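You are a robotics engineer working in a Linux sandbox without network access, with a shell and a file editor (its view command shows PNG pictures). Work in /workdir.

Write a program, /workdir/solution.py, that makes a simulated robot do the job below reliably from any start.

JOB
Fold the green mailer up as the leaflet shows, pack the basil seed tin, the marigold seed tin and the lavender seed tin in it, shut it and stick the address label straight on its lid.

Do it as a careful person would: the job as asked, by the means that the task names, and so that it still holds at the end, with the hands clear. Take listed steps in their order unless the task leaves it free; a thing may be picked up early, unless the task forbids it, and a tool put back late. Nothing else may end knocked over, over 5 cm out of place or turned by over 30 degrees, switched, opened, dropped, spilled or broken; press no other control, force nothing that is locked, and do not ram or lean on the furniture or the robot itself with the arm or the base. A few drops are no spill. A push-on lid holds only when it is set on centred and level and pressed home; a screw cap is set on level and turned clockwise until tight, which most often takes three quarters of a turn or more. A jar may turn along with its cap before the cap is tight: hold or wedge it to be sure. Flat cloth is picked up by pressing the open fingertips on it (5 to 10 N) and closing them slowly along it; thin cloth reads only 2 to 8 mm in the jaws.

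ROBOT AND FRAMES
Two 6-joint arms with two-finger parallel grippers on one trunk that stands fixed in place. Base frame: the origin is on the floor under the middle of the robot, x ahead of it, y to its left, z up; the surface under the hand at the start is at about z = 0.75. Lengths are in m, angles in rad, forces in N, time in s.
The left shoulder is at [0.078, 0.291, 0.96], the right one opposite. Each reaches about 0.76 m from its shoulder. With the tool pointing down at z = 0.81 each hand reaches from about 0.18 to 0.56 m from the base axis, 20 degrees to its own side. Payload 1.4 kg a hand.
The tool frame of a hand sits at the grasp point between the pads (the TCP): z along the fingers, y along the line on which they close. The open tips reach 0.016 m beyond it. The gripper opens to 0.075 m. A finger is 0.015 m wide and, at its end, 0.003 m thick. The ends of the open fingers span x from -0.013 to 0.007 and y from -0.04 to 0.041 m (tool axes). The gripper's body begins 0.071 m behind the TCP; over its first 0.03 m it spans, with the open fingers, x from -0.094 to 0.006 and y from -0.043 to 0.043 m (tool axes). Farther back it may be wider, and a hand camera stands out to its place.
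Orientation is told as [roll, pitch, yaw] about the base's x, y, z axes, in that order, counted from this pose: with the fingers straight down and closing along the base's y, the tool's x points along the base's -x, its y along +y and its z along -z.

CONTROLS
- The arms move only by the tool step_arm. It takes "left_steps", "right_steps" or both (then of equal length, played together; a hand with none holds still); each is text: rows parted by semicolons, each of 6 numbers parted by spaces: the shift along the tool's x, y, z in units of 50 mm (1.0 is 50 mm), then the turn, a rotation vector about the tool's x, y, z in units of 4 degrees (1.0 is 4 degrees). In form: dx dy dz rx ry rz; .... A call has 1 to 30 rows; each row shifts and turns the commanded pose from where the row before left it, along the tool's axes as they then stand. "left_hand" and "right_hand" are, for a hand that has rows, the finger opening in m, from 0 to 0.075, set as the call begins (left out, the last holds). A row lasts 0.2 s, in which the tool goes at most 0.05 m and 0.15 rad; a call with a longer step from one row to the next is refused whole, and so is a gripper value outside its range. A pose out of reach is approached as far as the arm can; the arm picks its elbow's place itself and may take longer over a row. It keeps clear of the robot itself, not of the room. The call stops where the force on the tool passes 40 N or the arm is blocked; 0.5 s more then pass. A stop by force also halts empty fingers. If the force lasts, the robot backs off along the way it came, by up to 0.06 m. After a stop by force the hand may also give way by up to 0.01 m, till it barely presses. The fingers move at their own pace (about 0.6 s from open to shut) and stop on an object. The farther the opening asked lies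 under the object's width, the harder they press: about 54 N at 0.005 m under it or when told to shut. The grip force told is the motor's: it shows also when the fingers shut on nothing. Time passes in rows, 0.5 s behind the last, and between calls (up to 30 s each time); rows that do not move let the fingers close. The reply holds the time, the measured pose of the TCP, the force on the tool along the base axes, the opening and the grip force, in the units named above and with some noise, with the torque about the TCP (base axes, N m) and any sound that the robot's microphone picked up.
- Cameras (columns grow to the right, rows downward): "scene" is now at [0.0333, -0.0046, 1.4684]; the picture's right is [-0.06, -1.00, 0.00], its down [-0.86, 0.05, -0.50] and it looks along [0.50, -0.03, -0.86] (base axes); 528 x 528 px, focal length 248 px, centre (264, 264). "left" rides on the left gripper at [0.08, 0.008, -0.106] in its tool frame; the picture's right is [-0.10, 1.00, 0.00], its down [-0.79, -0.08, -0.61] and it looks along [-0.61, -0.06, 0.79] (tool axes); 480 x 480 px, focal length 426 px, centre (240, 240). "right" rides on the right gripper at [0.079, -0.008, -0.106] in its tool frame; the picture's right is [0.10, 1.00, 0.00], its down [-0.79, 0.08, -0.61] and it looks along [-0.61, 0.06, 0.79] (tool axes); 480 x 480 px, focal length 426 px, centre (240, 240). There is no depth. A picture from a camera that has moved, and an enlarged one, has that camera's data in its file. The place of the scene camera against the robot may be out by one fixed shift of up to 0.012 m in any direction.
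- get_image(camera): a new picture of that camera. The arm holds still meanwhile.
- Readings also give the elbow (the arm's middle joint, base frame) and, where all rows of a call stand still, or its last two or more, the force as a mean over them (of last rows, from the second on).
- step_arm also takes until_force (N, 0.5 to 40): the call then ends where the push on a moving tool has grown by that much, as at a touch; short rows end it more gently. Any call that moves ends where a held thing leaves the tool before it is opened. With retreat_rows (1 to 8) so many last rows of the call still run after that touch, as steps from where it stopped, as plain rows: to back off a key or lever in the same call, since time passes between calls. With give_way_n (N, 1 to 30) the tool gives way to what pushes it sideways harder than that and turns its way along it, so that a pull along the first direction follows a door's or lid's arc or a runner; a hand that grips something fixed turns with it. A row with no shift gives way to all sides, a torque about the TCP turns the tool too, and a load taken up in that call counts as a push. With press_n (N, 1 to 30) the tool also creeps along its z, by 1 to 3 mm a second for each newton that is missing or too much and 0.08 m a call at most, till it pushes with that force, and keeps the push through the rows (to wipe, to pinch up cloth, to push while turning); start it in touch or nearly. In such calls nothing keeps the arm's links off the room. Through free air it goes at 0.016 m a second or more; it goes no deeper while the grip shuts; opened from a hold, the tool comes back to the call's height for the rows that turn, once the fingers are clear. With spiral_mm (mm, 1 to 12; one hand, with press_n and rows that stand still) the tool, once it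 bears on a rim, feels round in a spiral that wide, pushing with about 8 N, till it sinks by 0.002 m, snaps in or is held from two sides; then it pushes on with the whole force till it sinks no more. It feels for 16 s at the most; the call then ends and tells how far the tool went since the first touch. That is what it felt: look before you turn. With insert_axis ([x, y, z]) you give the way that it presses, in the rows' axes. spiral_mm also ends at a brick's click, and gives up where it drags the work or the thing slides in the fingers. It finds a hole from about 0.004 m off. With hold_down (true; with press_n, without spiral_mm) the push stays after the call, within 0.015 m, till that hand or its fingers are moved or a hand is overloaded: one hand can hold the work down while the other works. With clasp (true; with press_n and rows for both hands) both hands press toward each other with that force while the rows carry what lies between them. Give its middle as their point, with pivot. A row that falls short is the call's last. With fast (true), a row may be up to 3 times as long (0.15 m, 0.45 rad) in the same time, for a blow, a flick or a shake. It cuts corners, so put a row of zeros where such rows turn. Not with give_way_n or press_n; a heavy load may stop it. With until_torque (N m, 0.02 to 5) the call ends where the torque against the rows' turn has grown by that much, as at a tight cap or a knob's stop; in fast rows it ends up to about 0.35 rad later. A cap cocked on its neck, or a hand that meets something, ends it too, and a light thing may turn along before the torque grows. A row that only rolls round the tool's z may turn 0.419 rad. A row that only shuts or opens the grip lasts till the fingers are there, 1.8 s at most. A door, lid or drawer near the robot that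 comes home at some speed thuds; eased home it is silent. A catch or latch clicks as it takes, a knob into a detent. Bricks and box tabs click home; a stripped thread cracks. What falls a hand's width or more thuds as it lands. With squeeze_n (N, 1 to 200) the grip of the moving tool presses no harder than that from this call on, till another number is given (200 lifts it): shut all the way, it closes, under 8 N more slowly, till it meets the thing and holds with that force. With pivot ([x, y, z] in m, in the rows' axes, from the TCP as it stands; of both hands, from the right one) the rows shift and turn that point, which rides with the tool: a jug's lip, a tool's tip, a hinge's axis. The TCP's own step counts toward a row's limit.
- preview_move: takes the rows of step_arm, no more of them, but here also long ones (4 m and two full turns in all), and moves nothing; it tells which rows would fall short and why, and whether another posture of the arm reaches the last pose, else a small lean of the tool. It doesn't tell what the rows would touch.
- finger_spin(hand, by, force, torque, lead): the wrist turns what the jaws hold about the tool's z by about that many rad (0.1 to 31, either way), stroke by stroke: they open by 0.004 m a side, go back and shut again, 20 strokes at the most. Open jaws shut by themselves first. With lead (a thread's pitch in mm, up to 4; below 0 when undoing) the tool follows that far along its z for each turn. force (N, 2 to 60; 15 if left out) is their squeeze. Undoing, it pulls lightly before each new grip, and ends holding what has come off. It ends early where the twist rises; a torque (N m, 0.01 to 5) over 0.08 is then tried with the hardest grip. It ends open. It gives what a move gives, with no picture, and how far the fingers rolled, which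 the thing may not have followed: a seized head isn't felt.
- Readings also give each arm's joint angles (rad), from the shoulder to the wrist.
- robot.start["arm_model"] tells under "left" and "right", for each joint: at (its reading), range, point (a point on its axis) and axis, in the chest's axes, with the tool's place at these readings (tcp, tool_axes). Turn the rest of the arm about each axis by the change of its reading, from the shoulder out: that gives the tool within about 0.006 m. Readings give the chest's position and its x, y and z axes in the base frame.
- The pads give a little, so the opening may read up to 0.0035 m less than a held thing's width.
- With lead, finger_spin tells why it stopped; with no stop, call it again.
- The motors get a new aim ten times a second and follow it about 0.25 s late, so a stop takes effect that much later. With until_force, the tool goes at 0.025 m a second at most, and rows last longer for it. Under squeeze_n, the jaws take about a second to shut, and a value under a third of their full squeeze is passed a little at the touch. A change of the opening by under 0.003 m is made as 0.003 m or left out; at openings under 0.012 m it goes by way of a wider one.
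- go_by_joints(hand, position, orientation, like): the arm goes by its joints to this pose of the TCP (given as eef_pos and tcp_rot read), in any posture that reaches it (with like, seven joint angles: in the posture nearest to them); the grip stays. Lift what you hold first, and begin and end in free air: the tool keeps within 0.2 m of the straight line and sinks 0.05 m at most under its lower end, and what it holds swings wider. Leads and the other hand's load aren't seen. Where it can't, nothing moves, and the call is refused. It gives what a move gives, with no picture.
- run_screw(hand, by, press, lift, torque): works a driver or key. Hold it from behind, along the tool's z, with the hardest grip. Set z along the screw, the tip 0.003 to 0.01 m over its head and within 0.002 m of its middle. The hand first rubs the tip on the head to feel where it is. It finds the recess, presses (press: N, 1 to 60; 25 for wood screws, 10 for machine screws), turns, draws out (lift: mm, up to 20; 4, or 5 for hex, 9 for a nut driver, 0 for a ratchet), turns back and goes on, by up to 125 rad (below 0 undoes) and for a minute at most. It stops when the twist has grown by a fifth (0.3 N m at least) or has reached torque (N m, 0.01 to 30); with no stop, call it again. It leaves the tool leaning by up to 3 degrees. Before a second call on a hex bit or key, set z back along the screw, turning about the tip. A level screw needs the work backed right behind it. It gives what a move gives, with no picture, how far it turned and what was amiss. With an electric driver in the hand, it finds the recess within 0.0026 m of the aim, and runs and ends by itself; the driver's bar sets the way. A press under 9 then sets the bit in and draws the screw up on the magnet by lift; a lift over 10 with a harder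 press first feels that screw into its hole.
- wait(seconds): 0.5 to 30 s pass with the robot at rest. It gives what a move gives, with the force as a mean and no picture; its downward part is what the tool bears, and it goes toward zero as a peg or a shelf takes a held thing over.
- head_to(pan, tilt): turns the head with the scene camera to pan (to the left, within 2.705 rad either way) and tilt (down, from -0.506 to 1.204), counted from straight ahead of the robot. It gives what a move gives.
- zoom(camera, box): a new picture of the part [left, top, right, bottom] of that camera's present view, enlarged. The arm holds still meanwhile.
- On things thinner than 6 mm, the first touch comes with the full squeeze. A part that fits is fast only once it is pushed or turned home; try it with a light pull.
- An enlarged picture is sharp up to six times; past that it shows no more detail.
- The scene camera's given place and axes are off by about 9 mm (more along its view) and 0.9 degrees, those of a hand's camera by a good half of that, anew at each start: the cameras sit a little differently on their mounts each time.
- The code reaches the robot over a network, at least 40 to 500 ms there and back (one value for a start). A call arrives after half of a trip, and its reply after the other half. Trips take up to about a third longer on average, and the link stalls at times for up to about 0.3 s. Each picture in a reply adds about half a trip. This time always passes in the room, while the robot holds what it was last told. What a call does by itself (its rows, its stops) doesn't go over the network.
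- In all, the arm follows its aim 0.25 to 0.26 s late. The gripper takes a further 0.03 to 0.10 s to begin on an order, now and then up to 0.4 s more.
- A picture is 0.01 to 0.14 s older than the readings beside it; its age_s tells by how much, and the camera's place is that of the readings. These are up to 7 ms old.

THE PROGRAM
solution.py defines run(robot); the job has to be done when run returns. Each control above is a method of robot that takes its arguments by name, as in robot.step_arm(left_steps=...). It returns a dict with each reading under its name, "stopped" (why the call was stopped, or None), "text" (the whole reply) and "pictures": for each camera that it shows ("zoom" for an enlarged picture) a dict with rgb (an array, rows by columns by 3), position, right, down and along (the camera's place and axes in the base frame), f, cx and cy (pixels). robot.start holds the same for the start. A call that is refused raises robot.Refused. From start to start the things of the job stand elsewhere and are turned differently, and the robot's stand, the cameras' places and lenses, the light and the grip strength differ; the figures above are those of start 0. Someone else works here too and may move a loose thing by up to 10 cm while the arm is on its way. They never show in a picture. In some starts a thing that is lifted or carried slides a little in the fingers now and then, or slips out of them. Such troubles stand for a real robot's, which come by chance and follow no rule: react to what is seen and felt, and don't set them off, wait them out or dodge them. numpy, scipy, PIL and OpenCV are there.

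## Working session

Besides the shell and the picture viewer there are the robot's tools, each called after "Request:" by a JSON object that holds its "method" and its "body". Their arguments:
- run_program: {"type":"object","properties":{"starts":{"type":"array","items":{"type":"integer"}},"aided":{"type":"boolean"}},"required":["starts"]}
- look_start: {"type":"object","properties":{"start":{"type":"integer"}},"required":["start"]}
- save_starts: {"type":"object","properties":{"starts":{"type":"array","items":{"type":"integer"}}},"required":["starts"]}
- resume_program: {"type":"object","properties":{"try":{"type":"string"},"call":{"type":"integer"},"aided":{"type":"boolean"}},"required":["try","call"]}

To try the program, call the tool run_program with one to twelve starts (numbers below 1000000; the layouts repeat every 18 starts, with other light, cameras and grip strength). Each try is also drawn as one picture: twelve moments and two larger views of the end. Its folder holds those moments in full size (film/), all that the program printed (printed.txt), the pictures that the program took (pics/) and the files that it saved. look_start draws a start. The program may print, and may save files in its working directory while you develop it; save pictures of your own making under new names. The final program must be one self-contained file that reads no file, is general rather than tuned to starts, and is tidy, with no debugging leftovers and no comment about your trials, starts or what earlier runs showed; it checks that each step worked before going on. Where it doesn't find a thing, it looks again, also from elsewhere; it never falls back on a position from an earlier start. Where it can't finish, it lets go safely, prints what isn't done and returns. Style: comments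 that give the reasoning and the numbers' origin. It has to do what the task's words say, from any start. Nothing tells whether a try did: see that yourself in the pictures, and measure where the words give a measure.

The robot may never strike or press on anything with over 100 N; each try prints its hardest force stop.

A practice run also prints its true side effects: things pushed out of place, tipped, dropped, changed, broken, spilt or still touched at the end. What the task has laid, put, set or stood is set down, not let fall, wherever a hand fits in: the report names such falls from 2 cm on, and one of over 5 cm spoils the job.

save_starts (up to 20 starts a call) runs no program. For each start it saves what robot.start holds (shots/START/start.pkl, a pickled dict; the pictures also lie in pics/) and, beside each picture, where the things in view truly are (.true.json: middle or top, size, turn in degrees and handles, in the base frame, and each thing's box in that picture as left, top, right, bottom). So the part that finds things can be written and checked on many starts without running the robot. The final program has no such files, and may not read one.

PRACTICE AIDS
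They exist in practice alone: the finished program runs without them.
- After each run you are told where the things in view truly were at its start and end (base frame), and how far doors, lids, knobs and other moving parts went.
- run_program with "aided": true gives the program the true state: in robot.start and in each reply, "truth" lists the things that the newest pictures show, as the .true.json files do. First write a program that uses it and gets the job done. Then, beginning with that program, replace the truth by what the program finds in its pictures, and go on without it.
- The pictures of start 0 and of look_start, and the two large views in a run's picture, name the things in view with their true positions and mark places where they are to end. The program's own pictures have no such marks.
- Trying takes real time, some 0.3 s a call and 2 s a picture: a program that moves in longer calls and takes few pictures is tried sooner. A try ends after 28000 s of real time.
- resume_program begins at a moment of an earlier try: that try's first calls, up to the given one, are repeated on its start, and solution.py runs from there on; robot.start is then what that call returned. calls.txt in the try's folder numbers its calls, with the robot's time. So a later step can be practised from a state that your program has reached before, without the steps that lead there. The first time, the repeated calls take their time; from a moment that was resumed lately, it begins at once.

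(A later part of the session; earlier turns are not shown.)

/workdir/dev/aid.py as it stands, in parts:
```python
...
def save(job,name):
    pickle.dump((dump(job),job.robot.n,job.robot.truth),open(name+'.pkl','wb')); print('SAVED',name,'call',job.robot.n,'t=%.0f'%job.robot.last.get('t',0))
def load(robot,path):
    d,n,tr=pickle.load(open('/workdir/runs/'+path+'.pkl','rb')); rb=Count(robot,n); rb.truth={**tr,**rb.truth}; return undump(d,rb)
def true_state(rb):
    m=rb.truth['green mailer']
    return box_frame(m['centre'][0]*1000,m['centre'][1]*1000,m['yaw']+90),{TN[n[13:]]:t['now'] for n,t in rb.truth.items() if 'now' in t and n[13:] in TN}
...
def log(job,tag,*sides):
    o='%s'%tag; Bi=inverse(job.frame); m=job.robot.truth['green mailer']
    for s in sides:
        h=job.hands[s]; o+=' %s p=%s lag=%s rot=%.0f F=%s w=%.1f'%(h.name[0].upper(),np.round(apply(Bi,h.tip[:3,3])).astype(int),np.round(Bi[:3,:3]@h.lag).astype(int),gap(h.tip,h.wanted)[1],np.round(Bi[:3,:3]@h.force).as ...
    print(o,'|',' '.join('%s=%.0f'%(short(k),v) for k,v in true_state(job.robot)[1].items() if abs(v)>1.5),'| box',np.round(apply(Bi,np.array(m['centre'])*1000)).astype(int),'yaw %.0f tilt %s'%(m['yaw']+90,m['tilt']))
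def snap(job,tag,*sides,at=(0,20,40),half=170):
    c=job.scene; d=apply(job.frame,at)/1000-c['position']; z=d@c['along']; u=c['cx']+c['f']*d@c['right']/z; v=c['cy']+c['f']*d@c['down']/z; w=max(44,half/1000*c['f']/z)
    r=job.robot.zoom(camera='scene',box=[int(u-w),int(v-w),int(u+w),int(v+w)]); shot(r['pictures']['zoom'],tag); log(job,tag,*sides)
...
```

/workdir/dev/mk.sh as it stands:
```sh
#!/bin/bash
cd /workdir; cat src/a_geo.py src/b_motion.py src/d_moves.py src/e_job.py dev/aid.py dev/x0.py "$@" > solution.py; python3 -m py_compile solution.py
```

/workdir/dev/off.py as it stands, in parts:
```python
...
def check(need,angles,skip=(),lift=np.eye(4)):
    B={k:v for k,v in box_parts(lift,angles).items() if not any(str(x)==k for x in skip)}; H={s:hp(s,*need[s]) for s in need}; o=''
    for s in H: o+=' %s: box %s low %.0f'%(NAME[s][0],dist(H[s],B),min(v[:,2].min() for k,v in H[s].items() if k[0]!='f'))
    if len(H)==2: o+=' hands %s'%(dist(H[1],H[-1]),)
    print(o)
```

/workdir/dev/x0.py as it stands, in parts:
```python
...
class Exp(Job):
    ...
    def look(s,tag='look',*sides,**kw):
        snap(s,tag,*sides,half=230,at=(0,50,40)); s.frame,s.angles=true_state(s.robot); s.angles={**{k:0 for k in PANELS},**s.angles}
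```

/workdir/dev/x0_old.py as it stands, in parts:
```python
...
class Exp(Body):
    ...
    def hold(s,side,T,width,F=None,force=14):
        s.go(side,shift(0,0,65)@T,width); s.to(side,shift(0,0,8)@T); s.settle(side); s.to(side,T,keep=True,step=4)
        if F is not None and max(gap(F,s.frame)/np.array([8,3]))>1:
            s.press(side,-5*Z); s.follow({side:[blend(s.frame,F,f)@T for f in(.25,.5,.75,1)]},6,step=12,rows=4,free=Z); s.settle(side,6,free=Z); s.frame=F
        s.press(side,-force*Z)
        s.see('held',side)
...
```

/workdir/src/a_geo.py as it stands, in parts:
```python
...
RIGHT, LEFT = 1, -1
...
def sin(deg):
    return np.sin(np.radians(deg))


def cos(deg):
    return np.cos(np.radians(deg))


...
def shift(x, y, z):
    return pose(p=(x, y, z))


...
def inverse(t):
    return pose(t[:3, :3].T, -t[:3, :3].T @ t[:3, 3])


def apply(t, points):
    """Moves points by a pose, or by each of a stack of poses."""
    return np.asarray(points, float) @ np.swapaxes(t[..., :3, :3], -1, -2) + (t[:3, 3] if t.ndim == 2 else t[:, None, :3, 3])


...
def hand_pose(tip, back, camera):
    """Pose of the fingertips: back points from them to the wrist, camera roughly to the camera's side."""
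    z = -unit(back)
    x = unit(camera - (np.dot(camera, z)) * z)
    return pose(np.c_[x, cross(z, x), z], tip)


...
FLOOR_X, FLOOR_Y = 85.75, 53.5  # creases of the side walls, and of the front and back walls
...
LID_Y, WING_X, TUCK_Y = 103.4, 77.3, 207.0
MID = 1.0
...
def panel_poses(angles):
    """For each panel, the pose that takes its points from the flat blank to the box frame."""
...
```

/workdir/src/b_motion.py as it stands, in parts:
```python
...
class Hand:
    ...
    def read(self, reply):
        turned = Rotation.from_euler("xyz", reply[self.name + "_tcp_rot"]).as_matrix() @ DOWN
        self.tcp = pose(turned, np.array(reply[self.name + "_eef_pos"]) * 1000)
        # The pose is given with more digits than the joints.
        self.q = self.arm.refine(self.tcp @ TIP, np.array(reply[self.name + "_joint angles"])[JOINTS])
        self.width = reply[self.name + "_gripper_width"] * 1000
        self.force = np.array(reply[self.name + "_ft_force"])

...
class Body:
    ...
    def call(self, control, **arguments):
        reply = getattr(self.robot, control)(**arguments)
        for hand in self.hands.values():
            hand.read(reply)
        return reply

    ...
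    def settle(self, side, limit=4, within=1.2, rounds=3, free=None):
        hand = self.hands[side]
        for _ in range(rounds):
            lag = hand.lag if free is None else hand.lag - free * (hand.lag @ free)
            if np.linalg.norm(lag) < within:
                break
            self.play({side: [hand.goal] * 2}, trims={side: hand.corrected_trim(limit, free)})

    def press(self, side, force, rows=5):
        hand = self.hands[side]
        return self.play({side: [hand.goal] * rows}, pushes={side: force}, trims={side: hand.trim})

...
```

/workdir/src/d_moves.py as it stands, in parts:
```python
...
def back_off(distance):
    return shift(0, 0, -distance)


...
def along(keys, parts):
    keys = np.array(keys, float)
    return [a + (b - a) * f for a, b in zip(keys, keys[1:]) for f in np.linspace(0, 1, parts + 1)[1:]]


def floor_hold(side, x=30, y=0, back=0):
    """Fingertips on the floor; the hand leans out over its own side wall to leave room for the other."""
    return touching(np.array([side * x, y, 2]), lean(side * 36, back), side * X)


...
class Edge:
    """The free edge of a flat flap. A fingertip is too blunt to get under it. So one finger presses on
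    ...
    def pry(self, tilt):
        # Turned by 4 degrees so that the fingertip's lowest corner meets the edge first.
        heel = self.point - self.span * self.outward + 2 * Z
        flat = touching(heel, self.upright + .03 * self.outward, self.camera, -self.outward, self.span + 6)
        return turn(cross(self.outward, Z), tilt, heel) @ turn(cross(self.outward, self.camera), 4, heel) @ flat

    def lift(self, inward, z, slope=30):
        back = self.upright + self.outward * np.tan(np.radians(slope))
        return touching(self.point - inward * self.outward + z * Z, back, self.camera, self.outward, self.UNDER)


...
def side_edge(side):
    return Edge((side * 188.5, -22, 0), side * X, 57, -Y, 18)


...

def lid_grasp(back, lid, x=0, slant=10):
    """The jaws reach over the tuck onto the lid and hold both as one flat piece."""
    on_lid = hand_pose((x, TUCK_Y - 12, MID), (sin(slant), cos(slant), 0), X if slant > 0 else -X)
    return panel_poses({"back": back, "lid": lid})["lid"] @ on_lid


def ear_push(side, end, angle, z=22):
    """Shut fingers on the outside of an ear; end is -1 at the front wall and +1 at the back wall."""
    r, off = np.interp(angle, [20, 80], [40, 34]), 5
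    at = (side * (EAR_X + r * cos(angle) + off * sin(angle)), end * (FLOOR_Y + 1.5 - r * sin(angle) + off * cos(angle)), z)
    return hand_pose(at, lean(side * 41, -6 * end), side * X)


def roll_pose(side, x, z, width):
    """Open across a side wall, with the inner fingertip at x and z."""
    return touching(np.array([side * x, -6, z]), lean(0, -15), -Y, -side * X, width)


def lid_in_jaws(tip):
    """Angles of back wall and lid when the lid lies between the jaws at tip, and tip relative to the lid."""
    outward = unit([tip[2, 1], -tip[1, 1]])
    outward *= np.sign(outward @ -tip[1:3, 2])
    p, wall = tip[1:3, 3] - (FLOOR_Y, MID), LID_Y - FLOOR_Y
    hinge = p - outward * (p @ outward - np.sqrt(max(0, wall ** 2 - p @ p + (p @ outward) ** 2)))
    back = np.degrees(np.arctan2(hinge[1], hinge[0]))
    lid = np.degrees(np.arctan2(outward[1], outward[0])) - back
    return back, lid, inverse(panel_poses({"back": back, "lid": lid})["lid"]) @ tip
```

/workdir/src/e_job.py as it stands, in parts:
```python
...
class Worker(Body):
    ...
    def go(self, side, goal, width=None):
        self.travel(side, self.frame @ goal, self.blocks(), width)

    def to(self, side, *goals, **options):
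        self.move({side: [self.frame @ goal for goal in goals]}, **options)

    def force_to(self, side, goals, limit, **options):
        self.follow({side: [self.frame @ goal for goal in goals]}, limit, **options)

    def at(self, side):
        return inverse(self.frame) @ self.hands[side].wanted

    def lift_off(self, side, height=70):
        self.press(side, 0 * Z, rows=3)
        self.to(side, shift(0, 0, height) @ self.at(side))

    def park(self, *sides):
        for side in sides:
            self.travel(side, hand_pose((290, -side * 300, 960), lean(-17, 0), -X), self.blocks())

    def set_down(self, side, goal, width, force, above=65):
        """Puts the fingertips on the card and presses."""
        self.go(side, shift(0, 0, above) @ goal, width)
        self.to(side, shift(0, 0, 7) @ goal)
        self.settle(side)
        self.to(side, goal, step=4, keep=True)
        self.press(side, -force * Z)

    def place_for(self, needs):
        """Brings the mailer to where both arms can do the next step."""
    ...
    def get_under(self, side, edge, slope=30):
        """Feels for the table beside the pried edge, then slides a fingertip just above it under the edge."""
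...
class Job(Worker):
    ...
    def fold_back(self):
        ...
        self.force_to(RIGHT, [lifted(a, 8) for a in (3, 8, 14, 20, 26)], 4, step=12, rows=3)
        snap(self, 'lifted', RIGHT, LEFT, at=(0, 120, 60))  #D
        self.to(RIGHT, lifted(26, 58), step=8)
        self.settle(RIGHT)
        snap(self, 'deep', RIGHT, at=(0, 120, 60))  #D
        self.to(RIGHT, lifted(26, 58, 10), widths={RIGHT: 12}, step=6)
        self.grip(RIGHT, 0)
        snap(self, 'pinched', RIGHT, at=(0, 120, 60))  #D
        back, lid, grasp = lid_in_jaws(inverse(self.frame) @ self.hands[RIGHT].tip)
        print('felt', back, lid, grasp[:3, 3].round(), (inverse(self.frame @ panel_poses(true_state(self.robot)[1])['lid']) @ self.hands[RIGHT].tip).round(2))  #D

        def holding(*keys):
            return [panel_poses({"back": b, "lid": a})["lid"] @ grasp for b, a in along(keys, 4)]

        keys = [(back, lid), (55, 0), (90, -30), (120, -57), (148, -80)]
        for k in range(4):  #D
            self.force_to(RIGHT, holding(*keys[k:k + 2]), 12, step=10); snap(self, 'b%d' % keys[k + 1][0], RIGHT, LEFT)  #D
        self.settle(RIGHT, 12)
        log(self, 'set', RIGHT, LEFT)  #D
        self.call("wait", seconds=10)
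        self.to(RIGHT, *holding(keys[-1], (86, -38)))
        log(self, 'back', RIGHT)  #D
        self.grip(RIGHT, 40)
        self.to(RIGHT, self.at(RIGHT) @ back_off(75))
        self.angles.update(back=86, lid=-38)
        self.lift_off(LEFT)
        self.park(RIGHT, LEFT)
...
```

```bash
cd /workdir; python3 - <<'E'
s=open('src/e_job.py').read()
a=s.index("        back, lid, grasp = lid_in_jaws"); b=s.index("        self.settle(RIGHT, 12)\n        log(self, 'set', RIGHT, LEFT)")
s=s[:a]+'''        # Pulled straight, back wall and lid tell how far from the floor's crease the jaws hold.
        x = self.at(RIGHT)[0, 3]
        self.force_to(RIGHT, [lid_grasp(60, 0, x)], 6, step=10)
        self.press(RIGHT, self.frame[:3, :3] @ (0, 3, 5))
        held = inverse(self.frame) @ self.hands[RIGHT].tip
        y = FLOOR_Y + np.hypot(held[1, 3] - FLOOR_Y, held[2, 3] - MID)
        print('felt', x, y, (inverse(self.frame @ panel_poses(true_state(self.robot)[1])['lid']) @ self.hands[RIGHT].tip)[:3, 3].round(1))  #D
        self.press(RIGHT, 0 * Z, rows=2)

        def holding(*keys):
            return [lid_grasp(back, lid, x, y) for back, lid in along(keys, 6)]

        keys = [(60, 0), (110, -48), (152, -83)]
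        self.force_to(RIGHT, holding(*keys), 12, step=10)
'''+s[b:]
s+='''
    def fold_ears(self, side):
        holder = floor_hold(-side)
        self.place_for([{-side: (holder, 30), side: (ear_push(side, end, a), 0)} for end in (-1, 1) for a in (-25, 80, 160)])
        self.set_down(-side, holder, 30, 15)
        for end, name in ((-1, "front ear"), (1, "back ear")):
            first = min(self.angles[name, side], 60) - 18
            self.go(side, ear_push(side, end, first) @ back_off(55), 0)
            self.to(side, ear_push(side, end, first))
            self.force_to(side, [ear_push(side, end, a) for a in np.linspace(first, 163, 20)], 6, rows=3)
            self.settle(side, 6)
            snap(self, 'ear', side, -side)  #D
            self.call("wait", seconds=10)
            self.to(side, *[ear_push(side, end, a) for a in np.linspace(150, 65, 7)])
            self.to(side, self.at(side) @ back_off(55))
            self.angles[name, side] = 88
        self.lift_off(-side)
        self.park(side, -side)
        self.look()

    def fold_side(self, side):
        edge, holder = side_edge(side), floor_hold(-side)
        poses = ((edge.pry(26), 62), (edge.pry(0), 68), (edge.lift(-9, 0), 40), (side_lift(side, 70), 40),
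                 (roll_pose(side, 150, 50, 60), 60), (roll_pose(side, 45, 62, 60), 60), (roll_pose(side, 78, 12, 10), 10))
        self.place_for([{-side: (holder, 30), side: worker} for worker in poses])
        self.set_down(-side, holder, 30, 18)
        self.pry(side, edge)
        self.get_under(side, edge)
        for a in (25, 50, 75):
            self.force_to(side, [side_lift(side, b) for b in np.linspace(a - 20, a, 5)], 8, step=10, rows=3)
            snap(self, 'lift%d' % a, side, -side, at=(side * 90, 0, 30), half=120)  #D
        self.to(side, *[side_lift(side, b) for b in (65, 55, 45, 35)])
        self.to(side, shift(side * 50, 0, 20) @ self.at(side))
        snap(self, 'rest', side, -side, at=(side * 90, 0, 30), half=120)  #D
        save(self, 'sr')  #D
'''
open('src/e_job.py','w').write(s)
s=open('src/d_moves.py').read()
s=s[:s.index("\n\ndef lid_in_jaws")]
a=s.index("def lid_grasp"); b=s.index("def ear_push")
s=s[:a]+'''def side_lift(side, outer):
    """The fingertip lies under the inner wall's rim. The three creases bend by their share of the lever."""
    edge = side_edge(side)
    angles = {("outer", side): outer, ("top", side): .5 * outer + 4, ("inner", side): .45 * outer + 5}
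    spot = apply(panel_poses(angles)["inner", side], edge.point - 11 * edge.outward)
    return edge.lift((edge.point - spot) @ edge.outward, spot[2])


def lid_grasp(back, lid, x=-15, y=TUCK_Y - 11):
    """The jaws reach over the tuck onto the lid and hold both as one flat piece."""
    return panel_poses({"back": back, "lid": lid})["lid"] @ hand_pose((x, y, MID), (sin(9), cos(9), 0), X)


'''+s[b:]
open('src/d_moves.py','w').write(s)
E
cat > dev/y1.py <<'E'
def run(robot):
    j=load(robot,'042_start3/sb')
    j.fold_back(); save(j,'s2')
    j.fold_ears(RIGHT); j.fold_ears(LEFT); save(j,'s3')
    j.fold_side(RIGHT)
E
dev/mk.sh dev/y1.py
```

```text
(no output)
```

Request:
{"method": "resume_program", "body": {"try": "042_start3", "call": 83, "aided": true}}

```text
start 3: the program ran to its end; ended at 559 s after 231 calls; force stops 0; side effects: sp mailer is still touched; picture: runs/043_start3/film.png
truly, at the start (base frame, m): green mailer middle [0.461, -0.066, 0.751], turned -93.0 degrees; basil seed tin middle [0.474, 0.274, 0.782], turned -87.0 degrees; green mailer inside top [0.465, -0.066, 0.752], turned -93.0 degrees; marigold seed tin middle [0.478, 0.198, 0.782], turned -87.0 degrees; lavender seed tin middle [0.55, 0.278, 0.782], turned -87.0 degrees; address label middle [0.524, -0.42, 0.825], turned -90.0 degrees; label feeder middle [0.56, -0.42, 0.787], turned -90.0 degrees; green mailer right inner wall middle [0.453, -0.231, 0.751], turned to 0.0 degrees (shut 90.0, open 0.0); green mailer right front ear middle [0.379, -0.168, 0.751], turned to -0.0 degrees (shut 90.0, open 0.0); green mailer right wall top middle [0.454, -0.204, 0.751], turned to 0.0 degrees (shut 90.0, open 0.0); seed tin tray middle [0.514, 0.238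, 0.765], turned -87.0 degrees; green mailer right outer wall middle [0.455, -0.177, 0.751], turned to -0.0 degrees (shut 90.0, open 0.0); tomato seed tin middle [0.554, 0.202, 0.782], turned -87.0 degrees; green mailer right back ear middle [0.532, -0.176, 0.751], turned to 0.0 degrees (shut 90.0, open 0.0)
truly, at the end (base frame, m): green mailer middle [0.432, -0.135, 0.751], turned -110.0 degrees; green mailer inside top [0.436, -0.136, 0.752], turned -110.0 degrees; lavender seed tin middle [0.55, 0.278, 0.782], turned -87.0 degrees; address label middle [0.524, -0.42, 0.825], turned -90.0 degrees; green mailer back wall middle [0.487, -0.155, 0.776], turned to 77.5 degrees (shut 90.0, open 0.0); green mailer front wall middle [0.381, -0.116, 0.776], turned to 86.7 degrees (shut 90.0, open 0.0); green mailer left outer wall middle [0.471, -0.031, 0.751], turned to 0.0 degrees (shut 90.0, open 0.0); green mailer left front ear middle [0.418, -0.016, 0.774], turned to 2.0 degrees (shut 90.0, open 0.0); green mailer right inner wall middle [0.375, -0.29, 0.752], turned to 2.4 degrees (shut 90.0, open 0.0); green mailer right front ear middle [0.344, -0.216, 0.774], turned to 0.2 degrees (shut 90.0, open 0.0); green mailer right wall top middle [0.384, -0.264, 0.751], turned to -0.8 degrees (shut 90.0, open 0.0); green mailer lid middle [0.533, -0.172, 0.83], turned to -42.2 degrees (shut 90.0, open 0.0); green mailer left inner wall middle [0.489, 0.02, 0.752], turned to -0.0 degrees (shut 90.0, open 0.0); green mailer right outer wall middle [0.394, -0.239, 0.751], turned to 0.1 degrees (shut 90.0, open 0.0); green mailer left lid wing middle [0.567, -0.083, 0.831], turned to 0.2 degrees (shut 90.0, open 0.0); green mailer right back ear middle [0.455, -0.256,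 0.773], turned to -13.3 degrees (shut 90.0, open 0.0)
truly, parts that move: green mailer right inner wall turns from 90 (shut) to 0 (open) degrees: 0 at the start, -0.2 to 18.3 on the way, 2.4 at the end; green mailer right front ear turns from 90 (shut) to 0 (open) degrees: -0 at the start, -11.2 to 13.4 on the way, 0.2 at the end; green mailer right wall top turns from 90 (shut) to 0 (open) degrees: 0 at the start, -0.8 to 10.9 on the way, -0.8 at the end; green mailer right outer wall turns from 90 (shut) to 0 (open) degrees: -0 at the start, -3.7 to 1.1 on the way, 0.1 at the end; green mailer right back ear turns from 90 (shut) to 0 (open) degrees: 0 at the start, -15.4 to 0.9 on the way, -13.3 at the end; green mailer front wall turns from 90 (shut) to 0 (open) degrees: 88.2 at the start, 85.3 to 122.6 on the way, 86.7 at the end; green mailer back wall turns from 90 (shut) to 0 (open) degrees: -0 at the start, -0 to 150.6 on the way, 77.5 at the end; green mailer right lid wing turns from 90 (shut) to 0 (open) degrees: 0 at the start, 0 to 0.9 on the way, 0.8 at the end
8 lid=-42 tuck=5 | box [1 7 1] yaw -26 tilt 0
ear L p=[-53  40  22] lag=[1 0 0] rot=0 F=[-1 -3  1] w=0.0 R p=[30  2  1] lag=[-5 -2  5] rot=2 F=[ 0  2 20] w=30.2 | Rbe=-15 Lfe=2 Lbe=-15 front=88 back=78 lid=-42 tuck=5 | box [2 8 1] yaw -27 tilt 0
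look | Rbe=-15 Lfe=2 Lbe=-15 front=88 back=78 lid=-42 tuck=5 | box [1 8 1] yaw -27 tilt 0
SAVED s3 call 260 t=471
place [ 354. -147.  -27.] -0.78 [ 431 -135  -20] 1.00
pinched R p=[-35 -54  26] lag=[0 0 0] rot=0 F=[ 0 -1  1] w=1.4 | Rbe=-15 Lfe=2 Lbe=-15 front=88 back=78 lid=-42 tuck=5 | box [1 0 1] yaw -28 tilt 0
slid R p=[-36 -53  32] lag=[ 1 -1 -2] rot=0 F=[ 3 -2  0] w=1.4 | Rbe=-15 Lfe=2 Lbe=-15 front=85 back=78 lid=-42 tuck=5 | box [-1  1  4] yaw -21 tilt 3
look | Rbe=-13 Lfe=2 Lbe=-15 front=87 back=78 lid=-42 tuck=5 | box [0 1 1] yaw -20 tilt 0
place [ 432. -135.  -20.] 1.00 [ 431 -135  -20] 1.00
squeezed R p=[170 -26  -2] lag=[-6  8  4] rot=2 F=[-1  0 25] w=59.8 | Rbe=-13 Lfe=2 Lbe=-15 front=87 back=78 lid=-42 tuck=5 | box [0 0 1] yaw -20 tilt 0
pried R p=[159 -20  14] lag=[1 2 3] rot=1 F=[ 3  1 24] w=58.0 | Ri=18 Rt=11 Rbe=-13 Lfe=2 Lbe=-15 front=87 back=78 lid=-42 tuck=5 | box [0 0 1] yaw -20 tilt 0
pry rest R p=[164 -18  42] lag=[-4  0  0] rot=1 F=[ 0  0 -1] w=74.2 | Ri=2 Rbe=-13 Lfe=2 Lbe=-15 front=87 back=78 lid=-42 tuck=5 | box [0 0 1] yaw -20 tilt 0
touch z=1.2 R p=[180 -20  11] lag=[ 1  3 -1] rot=1 F=[2 0 5] w=40.0 | Ri=2 Rbe=-13 Lfe=2 Lbe=-15 front=87 back=78 lid=-42 tuck=5 | box [0 0 1] yaw -20 tilt 0
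under R p=[168 -17  15] lag=[ 0  1 -2] rot=0 F=[1 0 1] w=40.0 | Ri=2 Rbe=-13 Lfe=2 Lbe=-15 front=87 back=78 lid=-42 tuck=5 | box [0 0 1] yaw -20 tilt 0
lift25 R p=[140 -18  66] lag=[-1  2  1] rot=0 F=[ 1  0 -2] w=40.0 L p=[-26  -7   1] lag=[0 6 4] rot=2 F=[-1  0 23] w=29.9 | Ri=2 Rbe=-13 Lfe=2 Lbe=-15 front=87 back=78 lid=-42 tuck=5 | box [0 0 1] yaw -20 tilt 0
lift50 R p=[ 92 -18  90] lag=[0 2 1] rot=0 F=[2 0 0] w=40.0 L p=[-26  -7   1] lag=[0 6 4] rot=2 F=[-1 -2 22] w=29.9 | Ri=2 Rbe=-13 Lfe=2 Lbe=-15 front=87 back=78 lid=-42 tuck=5 | box [0 0 1] yaw -20 tilt 0
lift75 R p=[ 48 -17  80] lag=[-1  1  1] rot=1 F=[ 2 -1  0] w=40.0 L p=[-26  -7   1] lag=[0 6 4] rot=2 F=[-1 -1 23] w=29.9 | Ri=2 Rbe=-13 Lfe=2 Lbe=-15 front=87 back=78 lid=-42 tuck=5 | box [0 0 1] yaw -20 tilt 0
rest R p=[173 -17 100] lag=[-1  1  1] rot=0 F=[ 0  1 -1] w=40.0 L p=[-25  -7   1] lag=[0 6 4] rot=2 F=[-1  0 23] w=29.9 | Ri=2 Rbe=-13 Lfe=2 Lbe=-15 front=87 back=78 lid=-42 tuck=5 | box [0 0 1] yaw -20 tilt 0
SAVED sr call 314 t=559
```

```bash
cd /workdir; cut -c1-250 runs/043_start3/printed.txt | head -32; ls runs/043_start3/*.png runs/043_start3/*.pkl
```

```text
place [456.   0. -79.] 0.95 [457   5 -80] 1.00
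SAVED sb call 83 t=137
squeezed R p=[  1 230  -4] lag=[-5 -4  6] rot=1 F=[-1  0 27] w=58.0 | Rfe=-11 Lfe=-11 front=87 | box [0 0 1] yaw -79 tilt 0
pried R p=[ -2 219  11] lag=[-1  2  8] rot=2 F=[ 1  1 26] w=52.9 | Rfe=-11 Lfe=-11 front=87 tuck=33 | box [0 0 1] yaw -79 tilt 0
pry rest R p=[  0 224  40] lag=[-4 -3  3] rot=1 F=[ 0  0 -1] w=73.8 | Rfe=-11 Lfe=-11 front=87 tuck=11 | box [0 0 1] yaw -79 tilt 0
touch z=1.9 R p=[ -6 245  12] lag=[ 0  1 -2] rot=0 F=[0 1 4] w=40.0 | Rfe=-11 Lfe=-11 front=87 tuck=11 | box [0 0 1] yaw -79 tilt 0
under R p=[ -7 233  13] lag=[1 0 1] rot=0 F=[-4  1  0] w=40.0 | Rfe=-11 Lfe=-11 front=87 tuck=11 | box [0 0 1] yaw -79 tilt 0
lifted R p=[ -7 181 136] lag=[ 0 -1  2] rot=0 F=[ 0  0 -2] w=40.0 L p=[  1 -18  -2] lag=[-7  5  5] rot=2 F=[ 1  2 22] w=0.0 | Rfe=-11 Lfe=-11 front=87 back=28 lid=13 tuck=17 | box [0 0 1] yaw -79 tilt 0
deep R p=[-14 152  98] lag=[ 0 -1  0] rot=0 F=[4 0 1] w=40.0 | Rfe=-11 Lfe=-11 front=87 back=31 lid=11 tuck=14 | box [0 0 1] yaw -79 tilt 0
pinched R p=[-14 159  93] lag=[ 0  5 -4] rot=1 F=[ 1 -2  0] w=1.4 | Rfe=-11 Lfe=-11 front=87 back=25 lid=27 tuck=4 | box [0 0 1] yaw -79 tilt 0
felt -14.183854263650915 197.65786482918068 [-14.7 198.6  -0. ]
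set R p=[-13  42 114] lag=[-1  2 -1] rot=0 F=[9 4 6] w=1.4 L p=[  1 -18  -2] lag=[-7  5  6] rot=2 F=[ 0  1 21] w=0.0 | Rfe=-11 Lfe=-11 Lbe=-22 front=87 back=148 lid=-78 | box [ 0 -1  1] yaw -79 tilt 0
back R p=[-14 121 119] lag=[ 0 -1  2] rot=1 F=[ 4 -2 -1] w=1.4 | Rfe=-11 Lfe=-11 Lbe=-31 front=87 back=85 lid=-37 | box [ 0 -1  1] yaw -79 tilt 0
look | Rfe=-11 Rbe=-14 Lfe=-11 Lbe=-14 front=87 back=83 lid=-40 tuck=5 | box [0 0 1] yaw -79 tilt 0
SAVED s2 call 149 t=248
place [456.   0. -79.] -2.66 [437 -55 -34] 1.00
pinched R p=[-34 -55  25] lag=[-1  0  1] rot=0 F=[1 1 2] w=1.4 | Rfe=-11 Rbe=-14 Lfe=-11 Lbe=-14 front=87 back=82 lid=-40 tuck=5 | box [0 0 1] yaw -79 tilt 0
slid R p=[-34 -54  25] lag=[-1  0  5] rot=0 F=[-3  1  0] w=1.4 | Rfe=-11 Rbe=-14 Lfe=-11 Lbe=-14 front=87 back=82 lid=-40 tuck=5 | box [-1  1  2] yaw -34 tilt 0
look | Rfe=-11 Rbe=-14 Lfe=-11 Lbe=-14 front=87 back=82 lid=-41 tuck=5 | box [-2  1  1] yaw -33 tilt 0
place [439. -54. -33.] 0.98 [437 -55 -34] 1.00
ear R p=[ 45 -34  26] lag=[ 7 -6 -4] rot=2 F=[0 0 2] w=0.0 L p=[-27   0   4] lag=[ 2 -1  2] rot=0 F=[-1  0 19] w=29.9 | Rbe=-14 Lfe=-11 Lbe=-14 front=122 back=81 lid=-41 tuck=5 | box [-2  6  1] yaw -29 tilt 0
ear R p=[52 40 22] lag=[0 0 0] rot=0 F=[ 1 -2  0] w=0.0 L p=[-27   0   4] lag=[ 2 -1  2] rot=0 F=[ 0  1 19] w=29.9 | Rfe=2 Rbe=-15 Lfe=-11 Lbe=-14 front=88 back=77 lid=-41 tuck=5 | box [-2  6  1] yaw -29 tilt 0
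look | Rfe=2 Rbe=-15 Lfe=-11 Lbe=-14 front=88 back=77 lid=-41 tuck=5 | box [-2  6  1] yaw -29 tilt 0
place [445. -55. -29.] -1.93 [ 347 -141  -22] 1.00
pinched R p=[-35 -55  26] lag=[0 1 0] rot=0 F=[1 0 1] w=1.4 | Rfe=2 Rbe=-15 Lfe=-11 Lbe=-14 front=88 back=77 lid=-41 tuck=5 | box [0 2 1] yaw -29 tilt 0
slid R p=[-34 -55  29] lag=[-1  1  1] rot=0 F=[-1  0  0] w=1.4 | Rfe=2 Rbe=-15 Lfe=-11 Lbe=-14 front=86 back=77 lid=-41 tuck=5 | box [1 1 3] yaw -22 tilt 2
look | Rfe=2 Rbe=-15 Lfe=-11 Lbe=-14 front=88 back=77 lid=-42 tuck=5 | box [2 1 1] yaw -22 tilt 0
place [ 347. -143.  -22.] 1.00 [ 347 -145  -22] 1.00
ear L p=[-50 -39  23] lag=[-2 -1 -1] rot=1 F=[ 0 -4 -2] w=0.0 R p=[30  1  1] lag=[-5 -2  4] rot=2 F=[ 1  1 20] w=30.2 | Rbe=-15 Lfe=5 Lt=2 Lbe=-14 front=114 back=78 lid=-42 tuck=5 | box [1 7 1] yaw -26 tilt 0
ear L p=[-53  40  22] lag=[1 0 0] rot=0 F=[-1 -3  1] w=0.0 R p=[30  2  1] lag=[-5 -2  5] rot=2 F=[ 0  2 20] w=30.2 | Rbe=-15 Lfe=2 Lbe=-15 front=88 back=78 lid=-42 tuck=5 | box [2 8 1] yaw -27 tilt 0
look | Rbe=-15 Lfe=2 Lbe=-15 front=88 back=78 lid=-42 tuck=5 | box [1 8 1] yaw -27 tilt 0
SAVED s3 call 260 t=471
runs/043_start3/film.png
runs/043_start3/m0.png
runs/043_start3/m1.png
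runs/043_start3/s2.pkl
runs/043_start3/s3.pkl
runs/043_start3/sb.pkl
runs/043_start3/sr.pkl
```

View /workdir/runs/043_start3/m0.png

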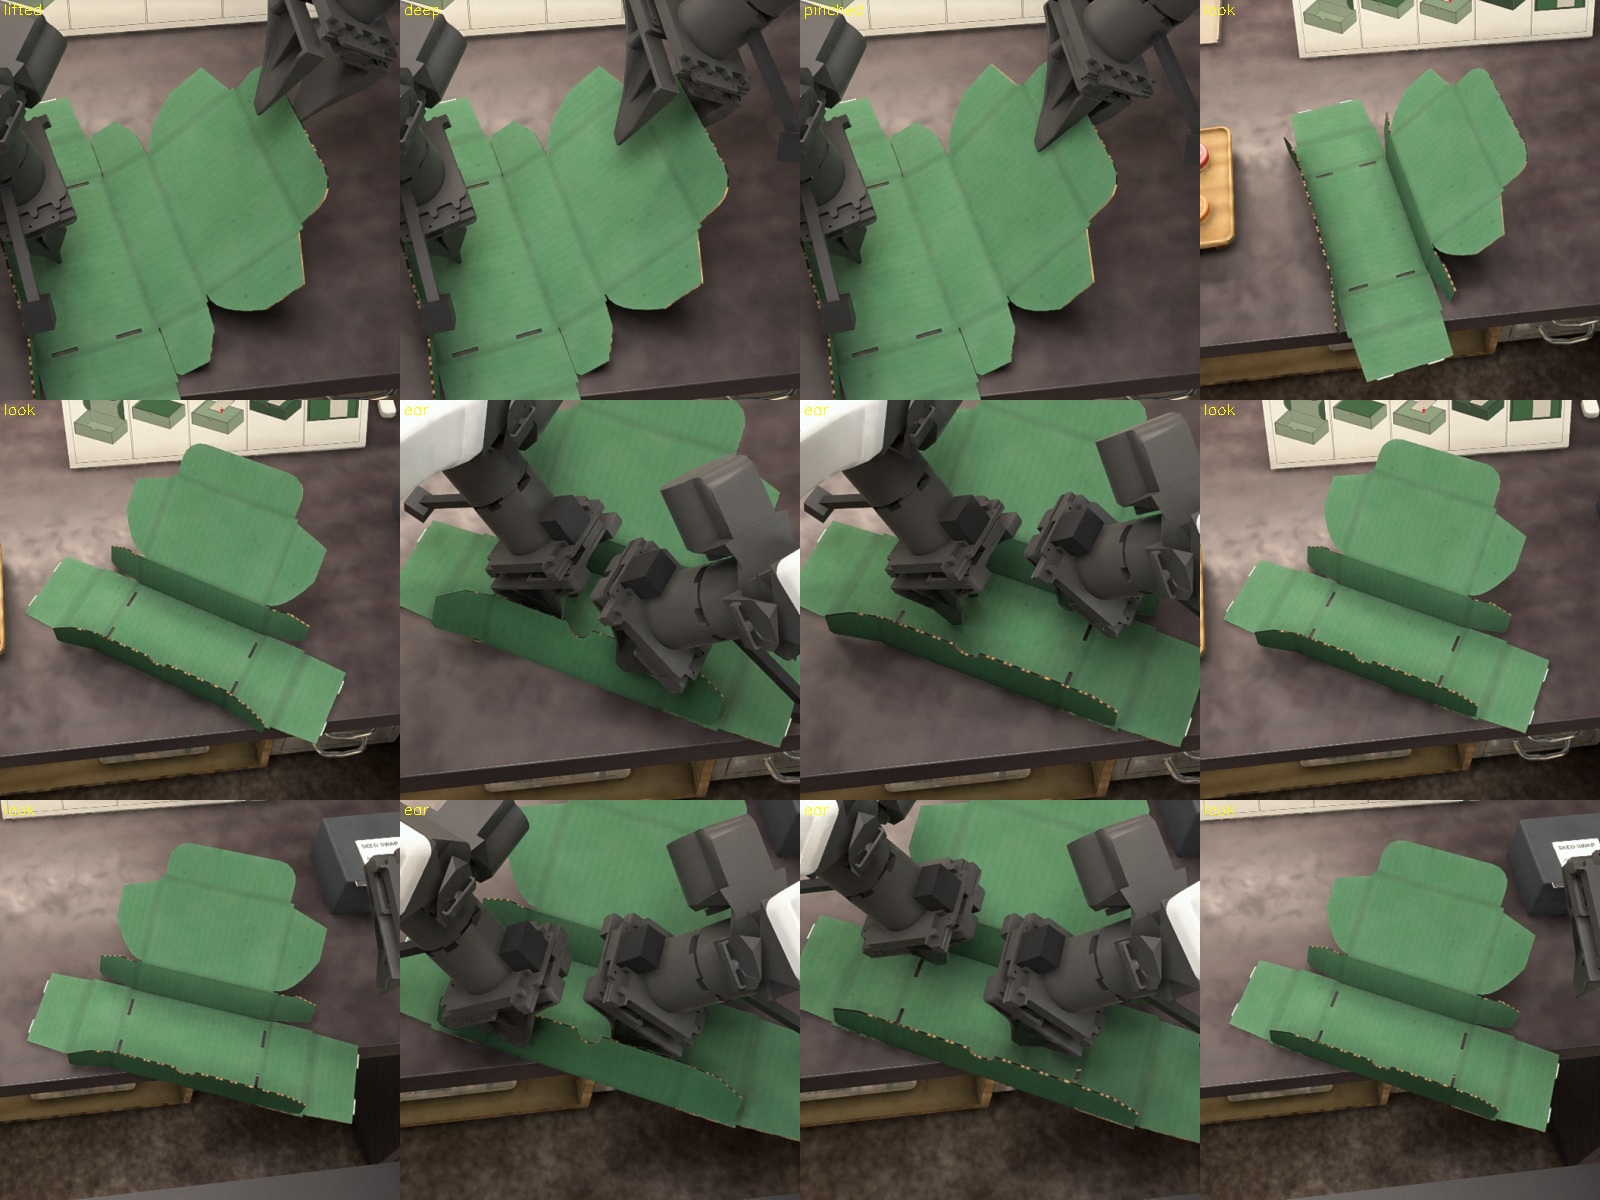

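```bash
cd /workdir; grep -n -i "ear" dev/x[1-8].py | cut -c1-260 | head -12; cat > /tmp/t3.py <<'E'
exec(open('/workdir/dev/off.py').read())
A={'front':88,'back':82,'lid':-41,('front ear',1):88,('back ear',1):88,('front ear',-1):88,('back ear',-1):88}
for y,cl in((-22,18),(-22,8),(-30,10),(-15,18)):
  e=Edge((188.5,y,0),X,57,-Y,cl)
  for t in(26,32,36,40):
    print(y,cl,t,end=' '); check({1:(e.pry(t),56),-1:(floor_hold(-1),30)},A,skip=['floor',('outer',1),('top',1),('inner',1)])
E
python3 /tmp/t3.py
```

```text
dev/x5.py:4:    def ear(a,r=33,z=28,off=6): return P(EAR_X+r*cos(a)+off*sin(a),-55+r*sin(a)-off*cos(a),z)
dev/x5.py:7:        j.follow({RIGHT:[j.frame@ear(a,off=-6)]},limit=8); snap(j,'neg%d'%a,RIGHT)
dev/x5.py:10:    def sweep_to(a0,a1): j.follow({RIGHT:[j.frame@ear(a) for a in np.linspace(a0,a1,int(abs(a1-a0)/12)+2)]},limit=6,rows=3)
dev/x5.py:11:    def back(a0,a1): j.move({RIGHT:[j.frame@ear(a) for a in np.linspace(a0,a1,int(abs(a1-a0)/12)+2)]})
-22 18 26  r: box (3.2, 'f+2', "('front ear', 1)") low 57 l: box (14.3, 'f+2', "('back ear', -1)") low 42 hands (50, None, None)
-22 18 32  r: box (0.0, 'f+2', "('front ear', 1)") low 51 l: box (14.3, 'f+2', "('back ear', -1)") low 42 hands (43.9, 'body', 'f+2')
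-22 18 36  r: box (0.0, 'f+2', "('front ear', 1)") low 46 l: box (14.3, 'f+2', "('back ear', -1)") low 42 hands (37.2, 'motor', 'f-2')
-22 18 40  r: box (0.0, 'f+1', "('front ear', 1)") low 42 l: box (14.3, 'f+2', "('back ear', -1)") low 42 hands (25.6, 'motor', 'f-2')
-22 8 26  r: box (5.3, 'f+2', "('front ear', 1)") low 60 l: box (14.3, 'f+2', "('back ear', -1)") low 42 hands (50, None, None)
-22 8 32  r: box (0.0, 'f+2', "('front ear', 1)") low 54 l: box (14.3, 'f+2', "('back ear', -1)") low 42 hands (50, None, None)
-22 8 36  r: box (0.0, 'f+2', "('front ear', 1)") low 49 l: box (14.3, 'f+2', "('back ear', -1)") low 42 hands (39.9, 'motor', 'rail')
-22 8 40  r: box (0.0, 'f+1', "('back ear', 1)") low 45 l: box (14.3, 'f+2', "('back ear', -1)") low 42 hands (28.6, 'motor', 'rail')
-30 10 26  r: box (4.8, 'f+2', "('front ear', 1)") low 60 l: box (14.3, 'f+2', "('back ear', -1)") low 42 hands (50, None, None)
-30 10 32  r: box (0.0, 'f+2', "('front ear', 1)") low 53 l: box (14.3, 'f+2', "('back ear', -1)") low 42 hands (49.8, 'motor', 'f-2')
-30 10 36  r: box (0.0, 'f+2', "('front ear', 1)") low 49 l: box (14.3, 'f+2', "('back ear', -1)") low 42 hands (38.7, 'motor', 'f-2')
-30 10 40  r: box (0.0, 'f+2', "('front ear', 1)") low 44 l: box (14.3, 'f+2', "('back ear', -1)") low 42 hands (27.2, 'motor', 'f-2')
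-15 18 26  r: box (3.4, 'f+2', "('front ear', 1)") low 57 l: box (14.3, 'f+2', "('back ear', -1)") low 42 hands (50, None, None)
-15 18 32  r: box (0.0, 'f+2', "('front ear', 1)") low 51 l: box (14.3, 'f+2', "('back ear', -1)") low 42 hands (44.8, 'body', 'f+2')
-15 18 36  r: box (0.0, 'f+2', "('front ear', 1)") low 46 l: box (14.3, 'f+2', "('back ear', -1)") low 42 hands (37.1, 'motor', 'f-2')
-15 18 40  r: box (0.0, 'f+1', "('front ear', 1)") low 42 l: box (14.3, 'f+2', "('back ear', -1)") low 42 hands (25.6, 'motor', 'f-2')
```

```bash
cd /workdir; cat dev/x5.py | cut -c1-330; grep -l "neg" runs/0[23]*/printed.txt | tail -1 | xargs cat | cut -c1-200 | head -30
```

```text
def run(robot):
    j=load(robot,'024_start3/s2'); j.press(LEFT,-5*Z)
    P=lambda x,y,z: hand_pose((x,y,z),lean(28,-8),X)
    def ear(a,r=33,z=28,off=6): return P(EAR_X+r*cos(a)+off*sin(a),-55+r*sin(a)-off*cos(a),z)
    j.go(RIGHT,P(116,-35,75),0); j.to(RIGHT,P(116,-38,28)); snap(j,'behind',RIGHT)
    for a in(-15,-35,-55):
        j.follow({RIGHT:[j.frame@ear(a,off=-6)]},limit=8); snap(j,'neg%d'%a,RIGHT)
    j.to(RIGHT,P(116,-45,28),P(116,-45,70)); snap(j,'free',RIGHT)
    j.to(RIGHT,P(110,-100,70),P(110,-100,28))
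    def sweep_to(a0,a1): j.follow({RIGHT:[j.frame@ear(a) for a in np.linspace(a0,a1,int(abs(a1-a0)/12)+2)]},limit=6,rows=3)
    def back(a0,a1): j.move({RIGHT:[j.frame@ear(a) for a in np.linspace(a0,a1,int(abs(a1-a0)/12)+2)]})
    sweep_to(-30,115); snap(j,'115',RIGHT); back(115,30); snap(j,'rest',RIGHT)
    for w in(10,30,30):
        sweep_to(30,115); j.call('wait',seconds=w); snap(j,'115 dwell %d'%w,RIGHT); back(115,30); snap(j,'rest',RIGHT)
    j.call('wait',seconds=30); snap(j,'rest+30',RIGHT)
    sweep_to(30,160); snap(j,'160',RIGHT); back(160,50); snap(j,'rest',RIGHT)
    j.call('wait',seconds=30); snap(j,'rest+30',RIGHT)
behind R p=[117 -42  26] lag=[-1  4  2] rot=1 F=[ 1 -1  2] w=0.0 | Rfe=-4 front=86 Lfe=-4 | box [0 5 1] yaw -2 tilt 0
neg-15 R p=[115 -53  30] lag=[ 2 -5 -2] rot=1 F=[0 2 0] w=0.0 | Rfe=-11 front=86 Lfe=-4 | box [0 5 1] yaw -2 tilt 0
neg-35 R p=[113 -62  30] lag=[ 1 -8 -2] rot=2 F=[-2  3  0] w=0.0 | Rfe=-32 front=86 Lfe=-4 | box [0 5 1] yaw -3 tilt 0
neg-55 R p=[108 -75  30] lag=[ 0 -4 -2] rot=1 F=[ 0  3 -1] w=0.0 | Rfe=-56 front=86 Lfe=-4 | box [0 5 1] yaw -3 tilt 0
free R p=[119 -46  71] lag=[-3  0 -1] rot=1 F=[ 0 -1 -1] w=0.0 | Rfe=-26 front=86 Lfe=-4 | box [0 5 1] yaw -3 tilt 0
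115 R p=[ 75 -21  29] lag=[ 0 -2 -1] rot=1 F=[ 1 -1  1] w=0.0 | Rfe=121 front=86 Lfe=-4 | box [0 5 1] yaw -2 tilt 0
rest R p=[115 -44  28] lag=[0 0 0] rot=0 F=[-1  1 -2] w=0.0 | Rfe=62 front=86 Lfe=-4 | box [0 5 1] yaw -2 tilt 0
115 dwell 10 R p=[ 74 -19  29] lag=[ 0 -3 -1] rot=0 F=[ 2 -1  0] w=0.0 | Rfe=121 front=86 Lfe=-4 | box [0 5 1] yaw -2 tilt 0
rest R p=[115 -44  28] lag=[0 0 0] rot=0 F=[-1  1 -1] w=0.0 | Rfe=71 front=86 Lfe=-4 | box [0 5 1] yaw -2 tilt 0
115 dwell 30 R p=[ 75 -20  29] lag=[ 0 -2 -1] rot=0 F=[ 0 -1  0] w=0.0 | Rfe=121 front=86 Lfe=-4 | box [0 5 1] yaw -2 tilt 0
rest R p=[115 -43  28] lag=[ 0 -1  0] rot=0 F=[-2  2 -1] w=0.0 | Rfe=71 front=86 Lfe=-4 | box [0 5 1] yaw -2 tilt 0
115 dwell 30 R p=[ 74 -20  29] lag=[ 0 -2 -1] rot=1 F=[ 1 -2  0] w=0.0 | Rfe=122 front=86 Lfe=-4 | box [0 5 1] yaw -2 tilt 0
rest R p=[116 -45  27] lag=[-1  1  1] rot=0 F=[-1  2 -1] w=0.0 | Rfe=72 front=86 Lfe=-4 | box [0 5 1] yaw -2 tilt 0
rest+30 R p=[117 -45  27] lag=[-2  1  1] rot=0 F=[-1  1  0] w=0.0 | Rfe=72 front=86 Lfe=-4 | box [1 5 1] yaw -2 tilt 0
160 R p=[ 53 -35  30] lag=[ 1 -3 -2] rot=0 F=[-1  1 -1] w=0.0 | Rfe=159 front=86 Lfe=-4 | box [1 5 1] yaw -2 tilt 0
rest R p=[109 -32  28] lag=[ 0 -1  0] rot=0 F=[ 0  2 -1] w=0.0 | Rfe=85 front=86 Lfe=-4 | box [1 5 1] yaw -2 tilt 0
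rest+30 R p=[110 -34  28] lag=[-1  1  0] rot=0 F=[-1  1  0] w=0.0 | Rfe=85 front=86 Lfe=-4 | box [1 5 1] yaw -2 tilt 0
```

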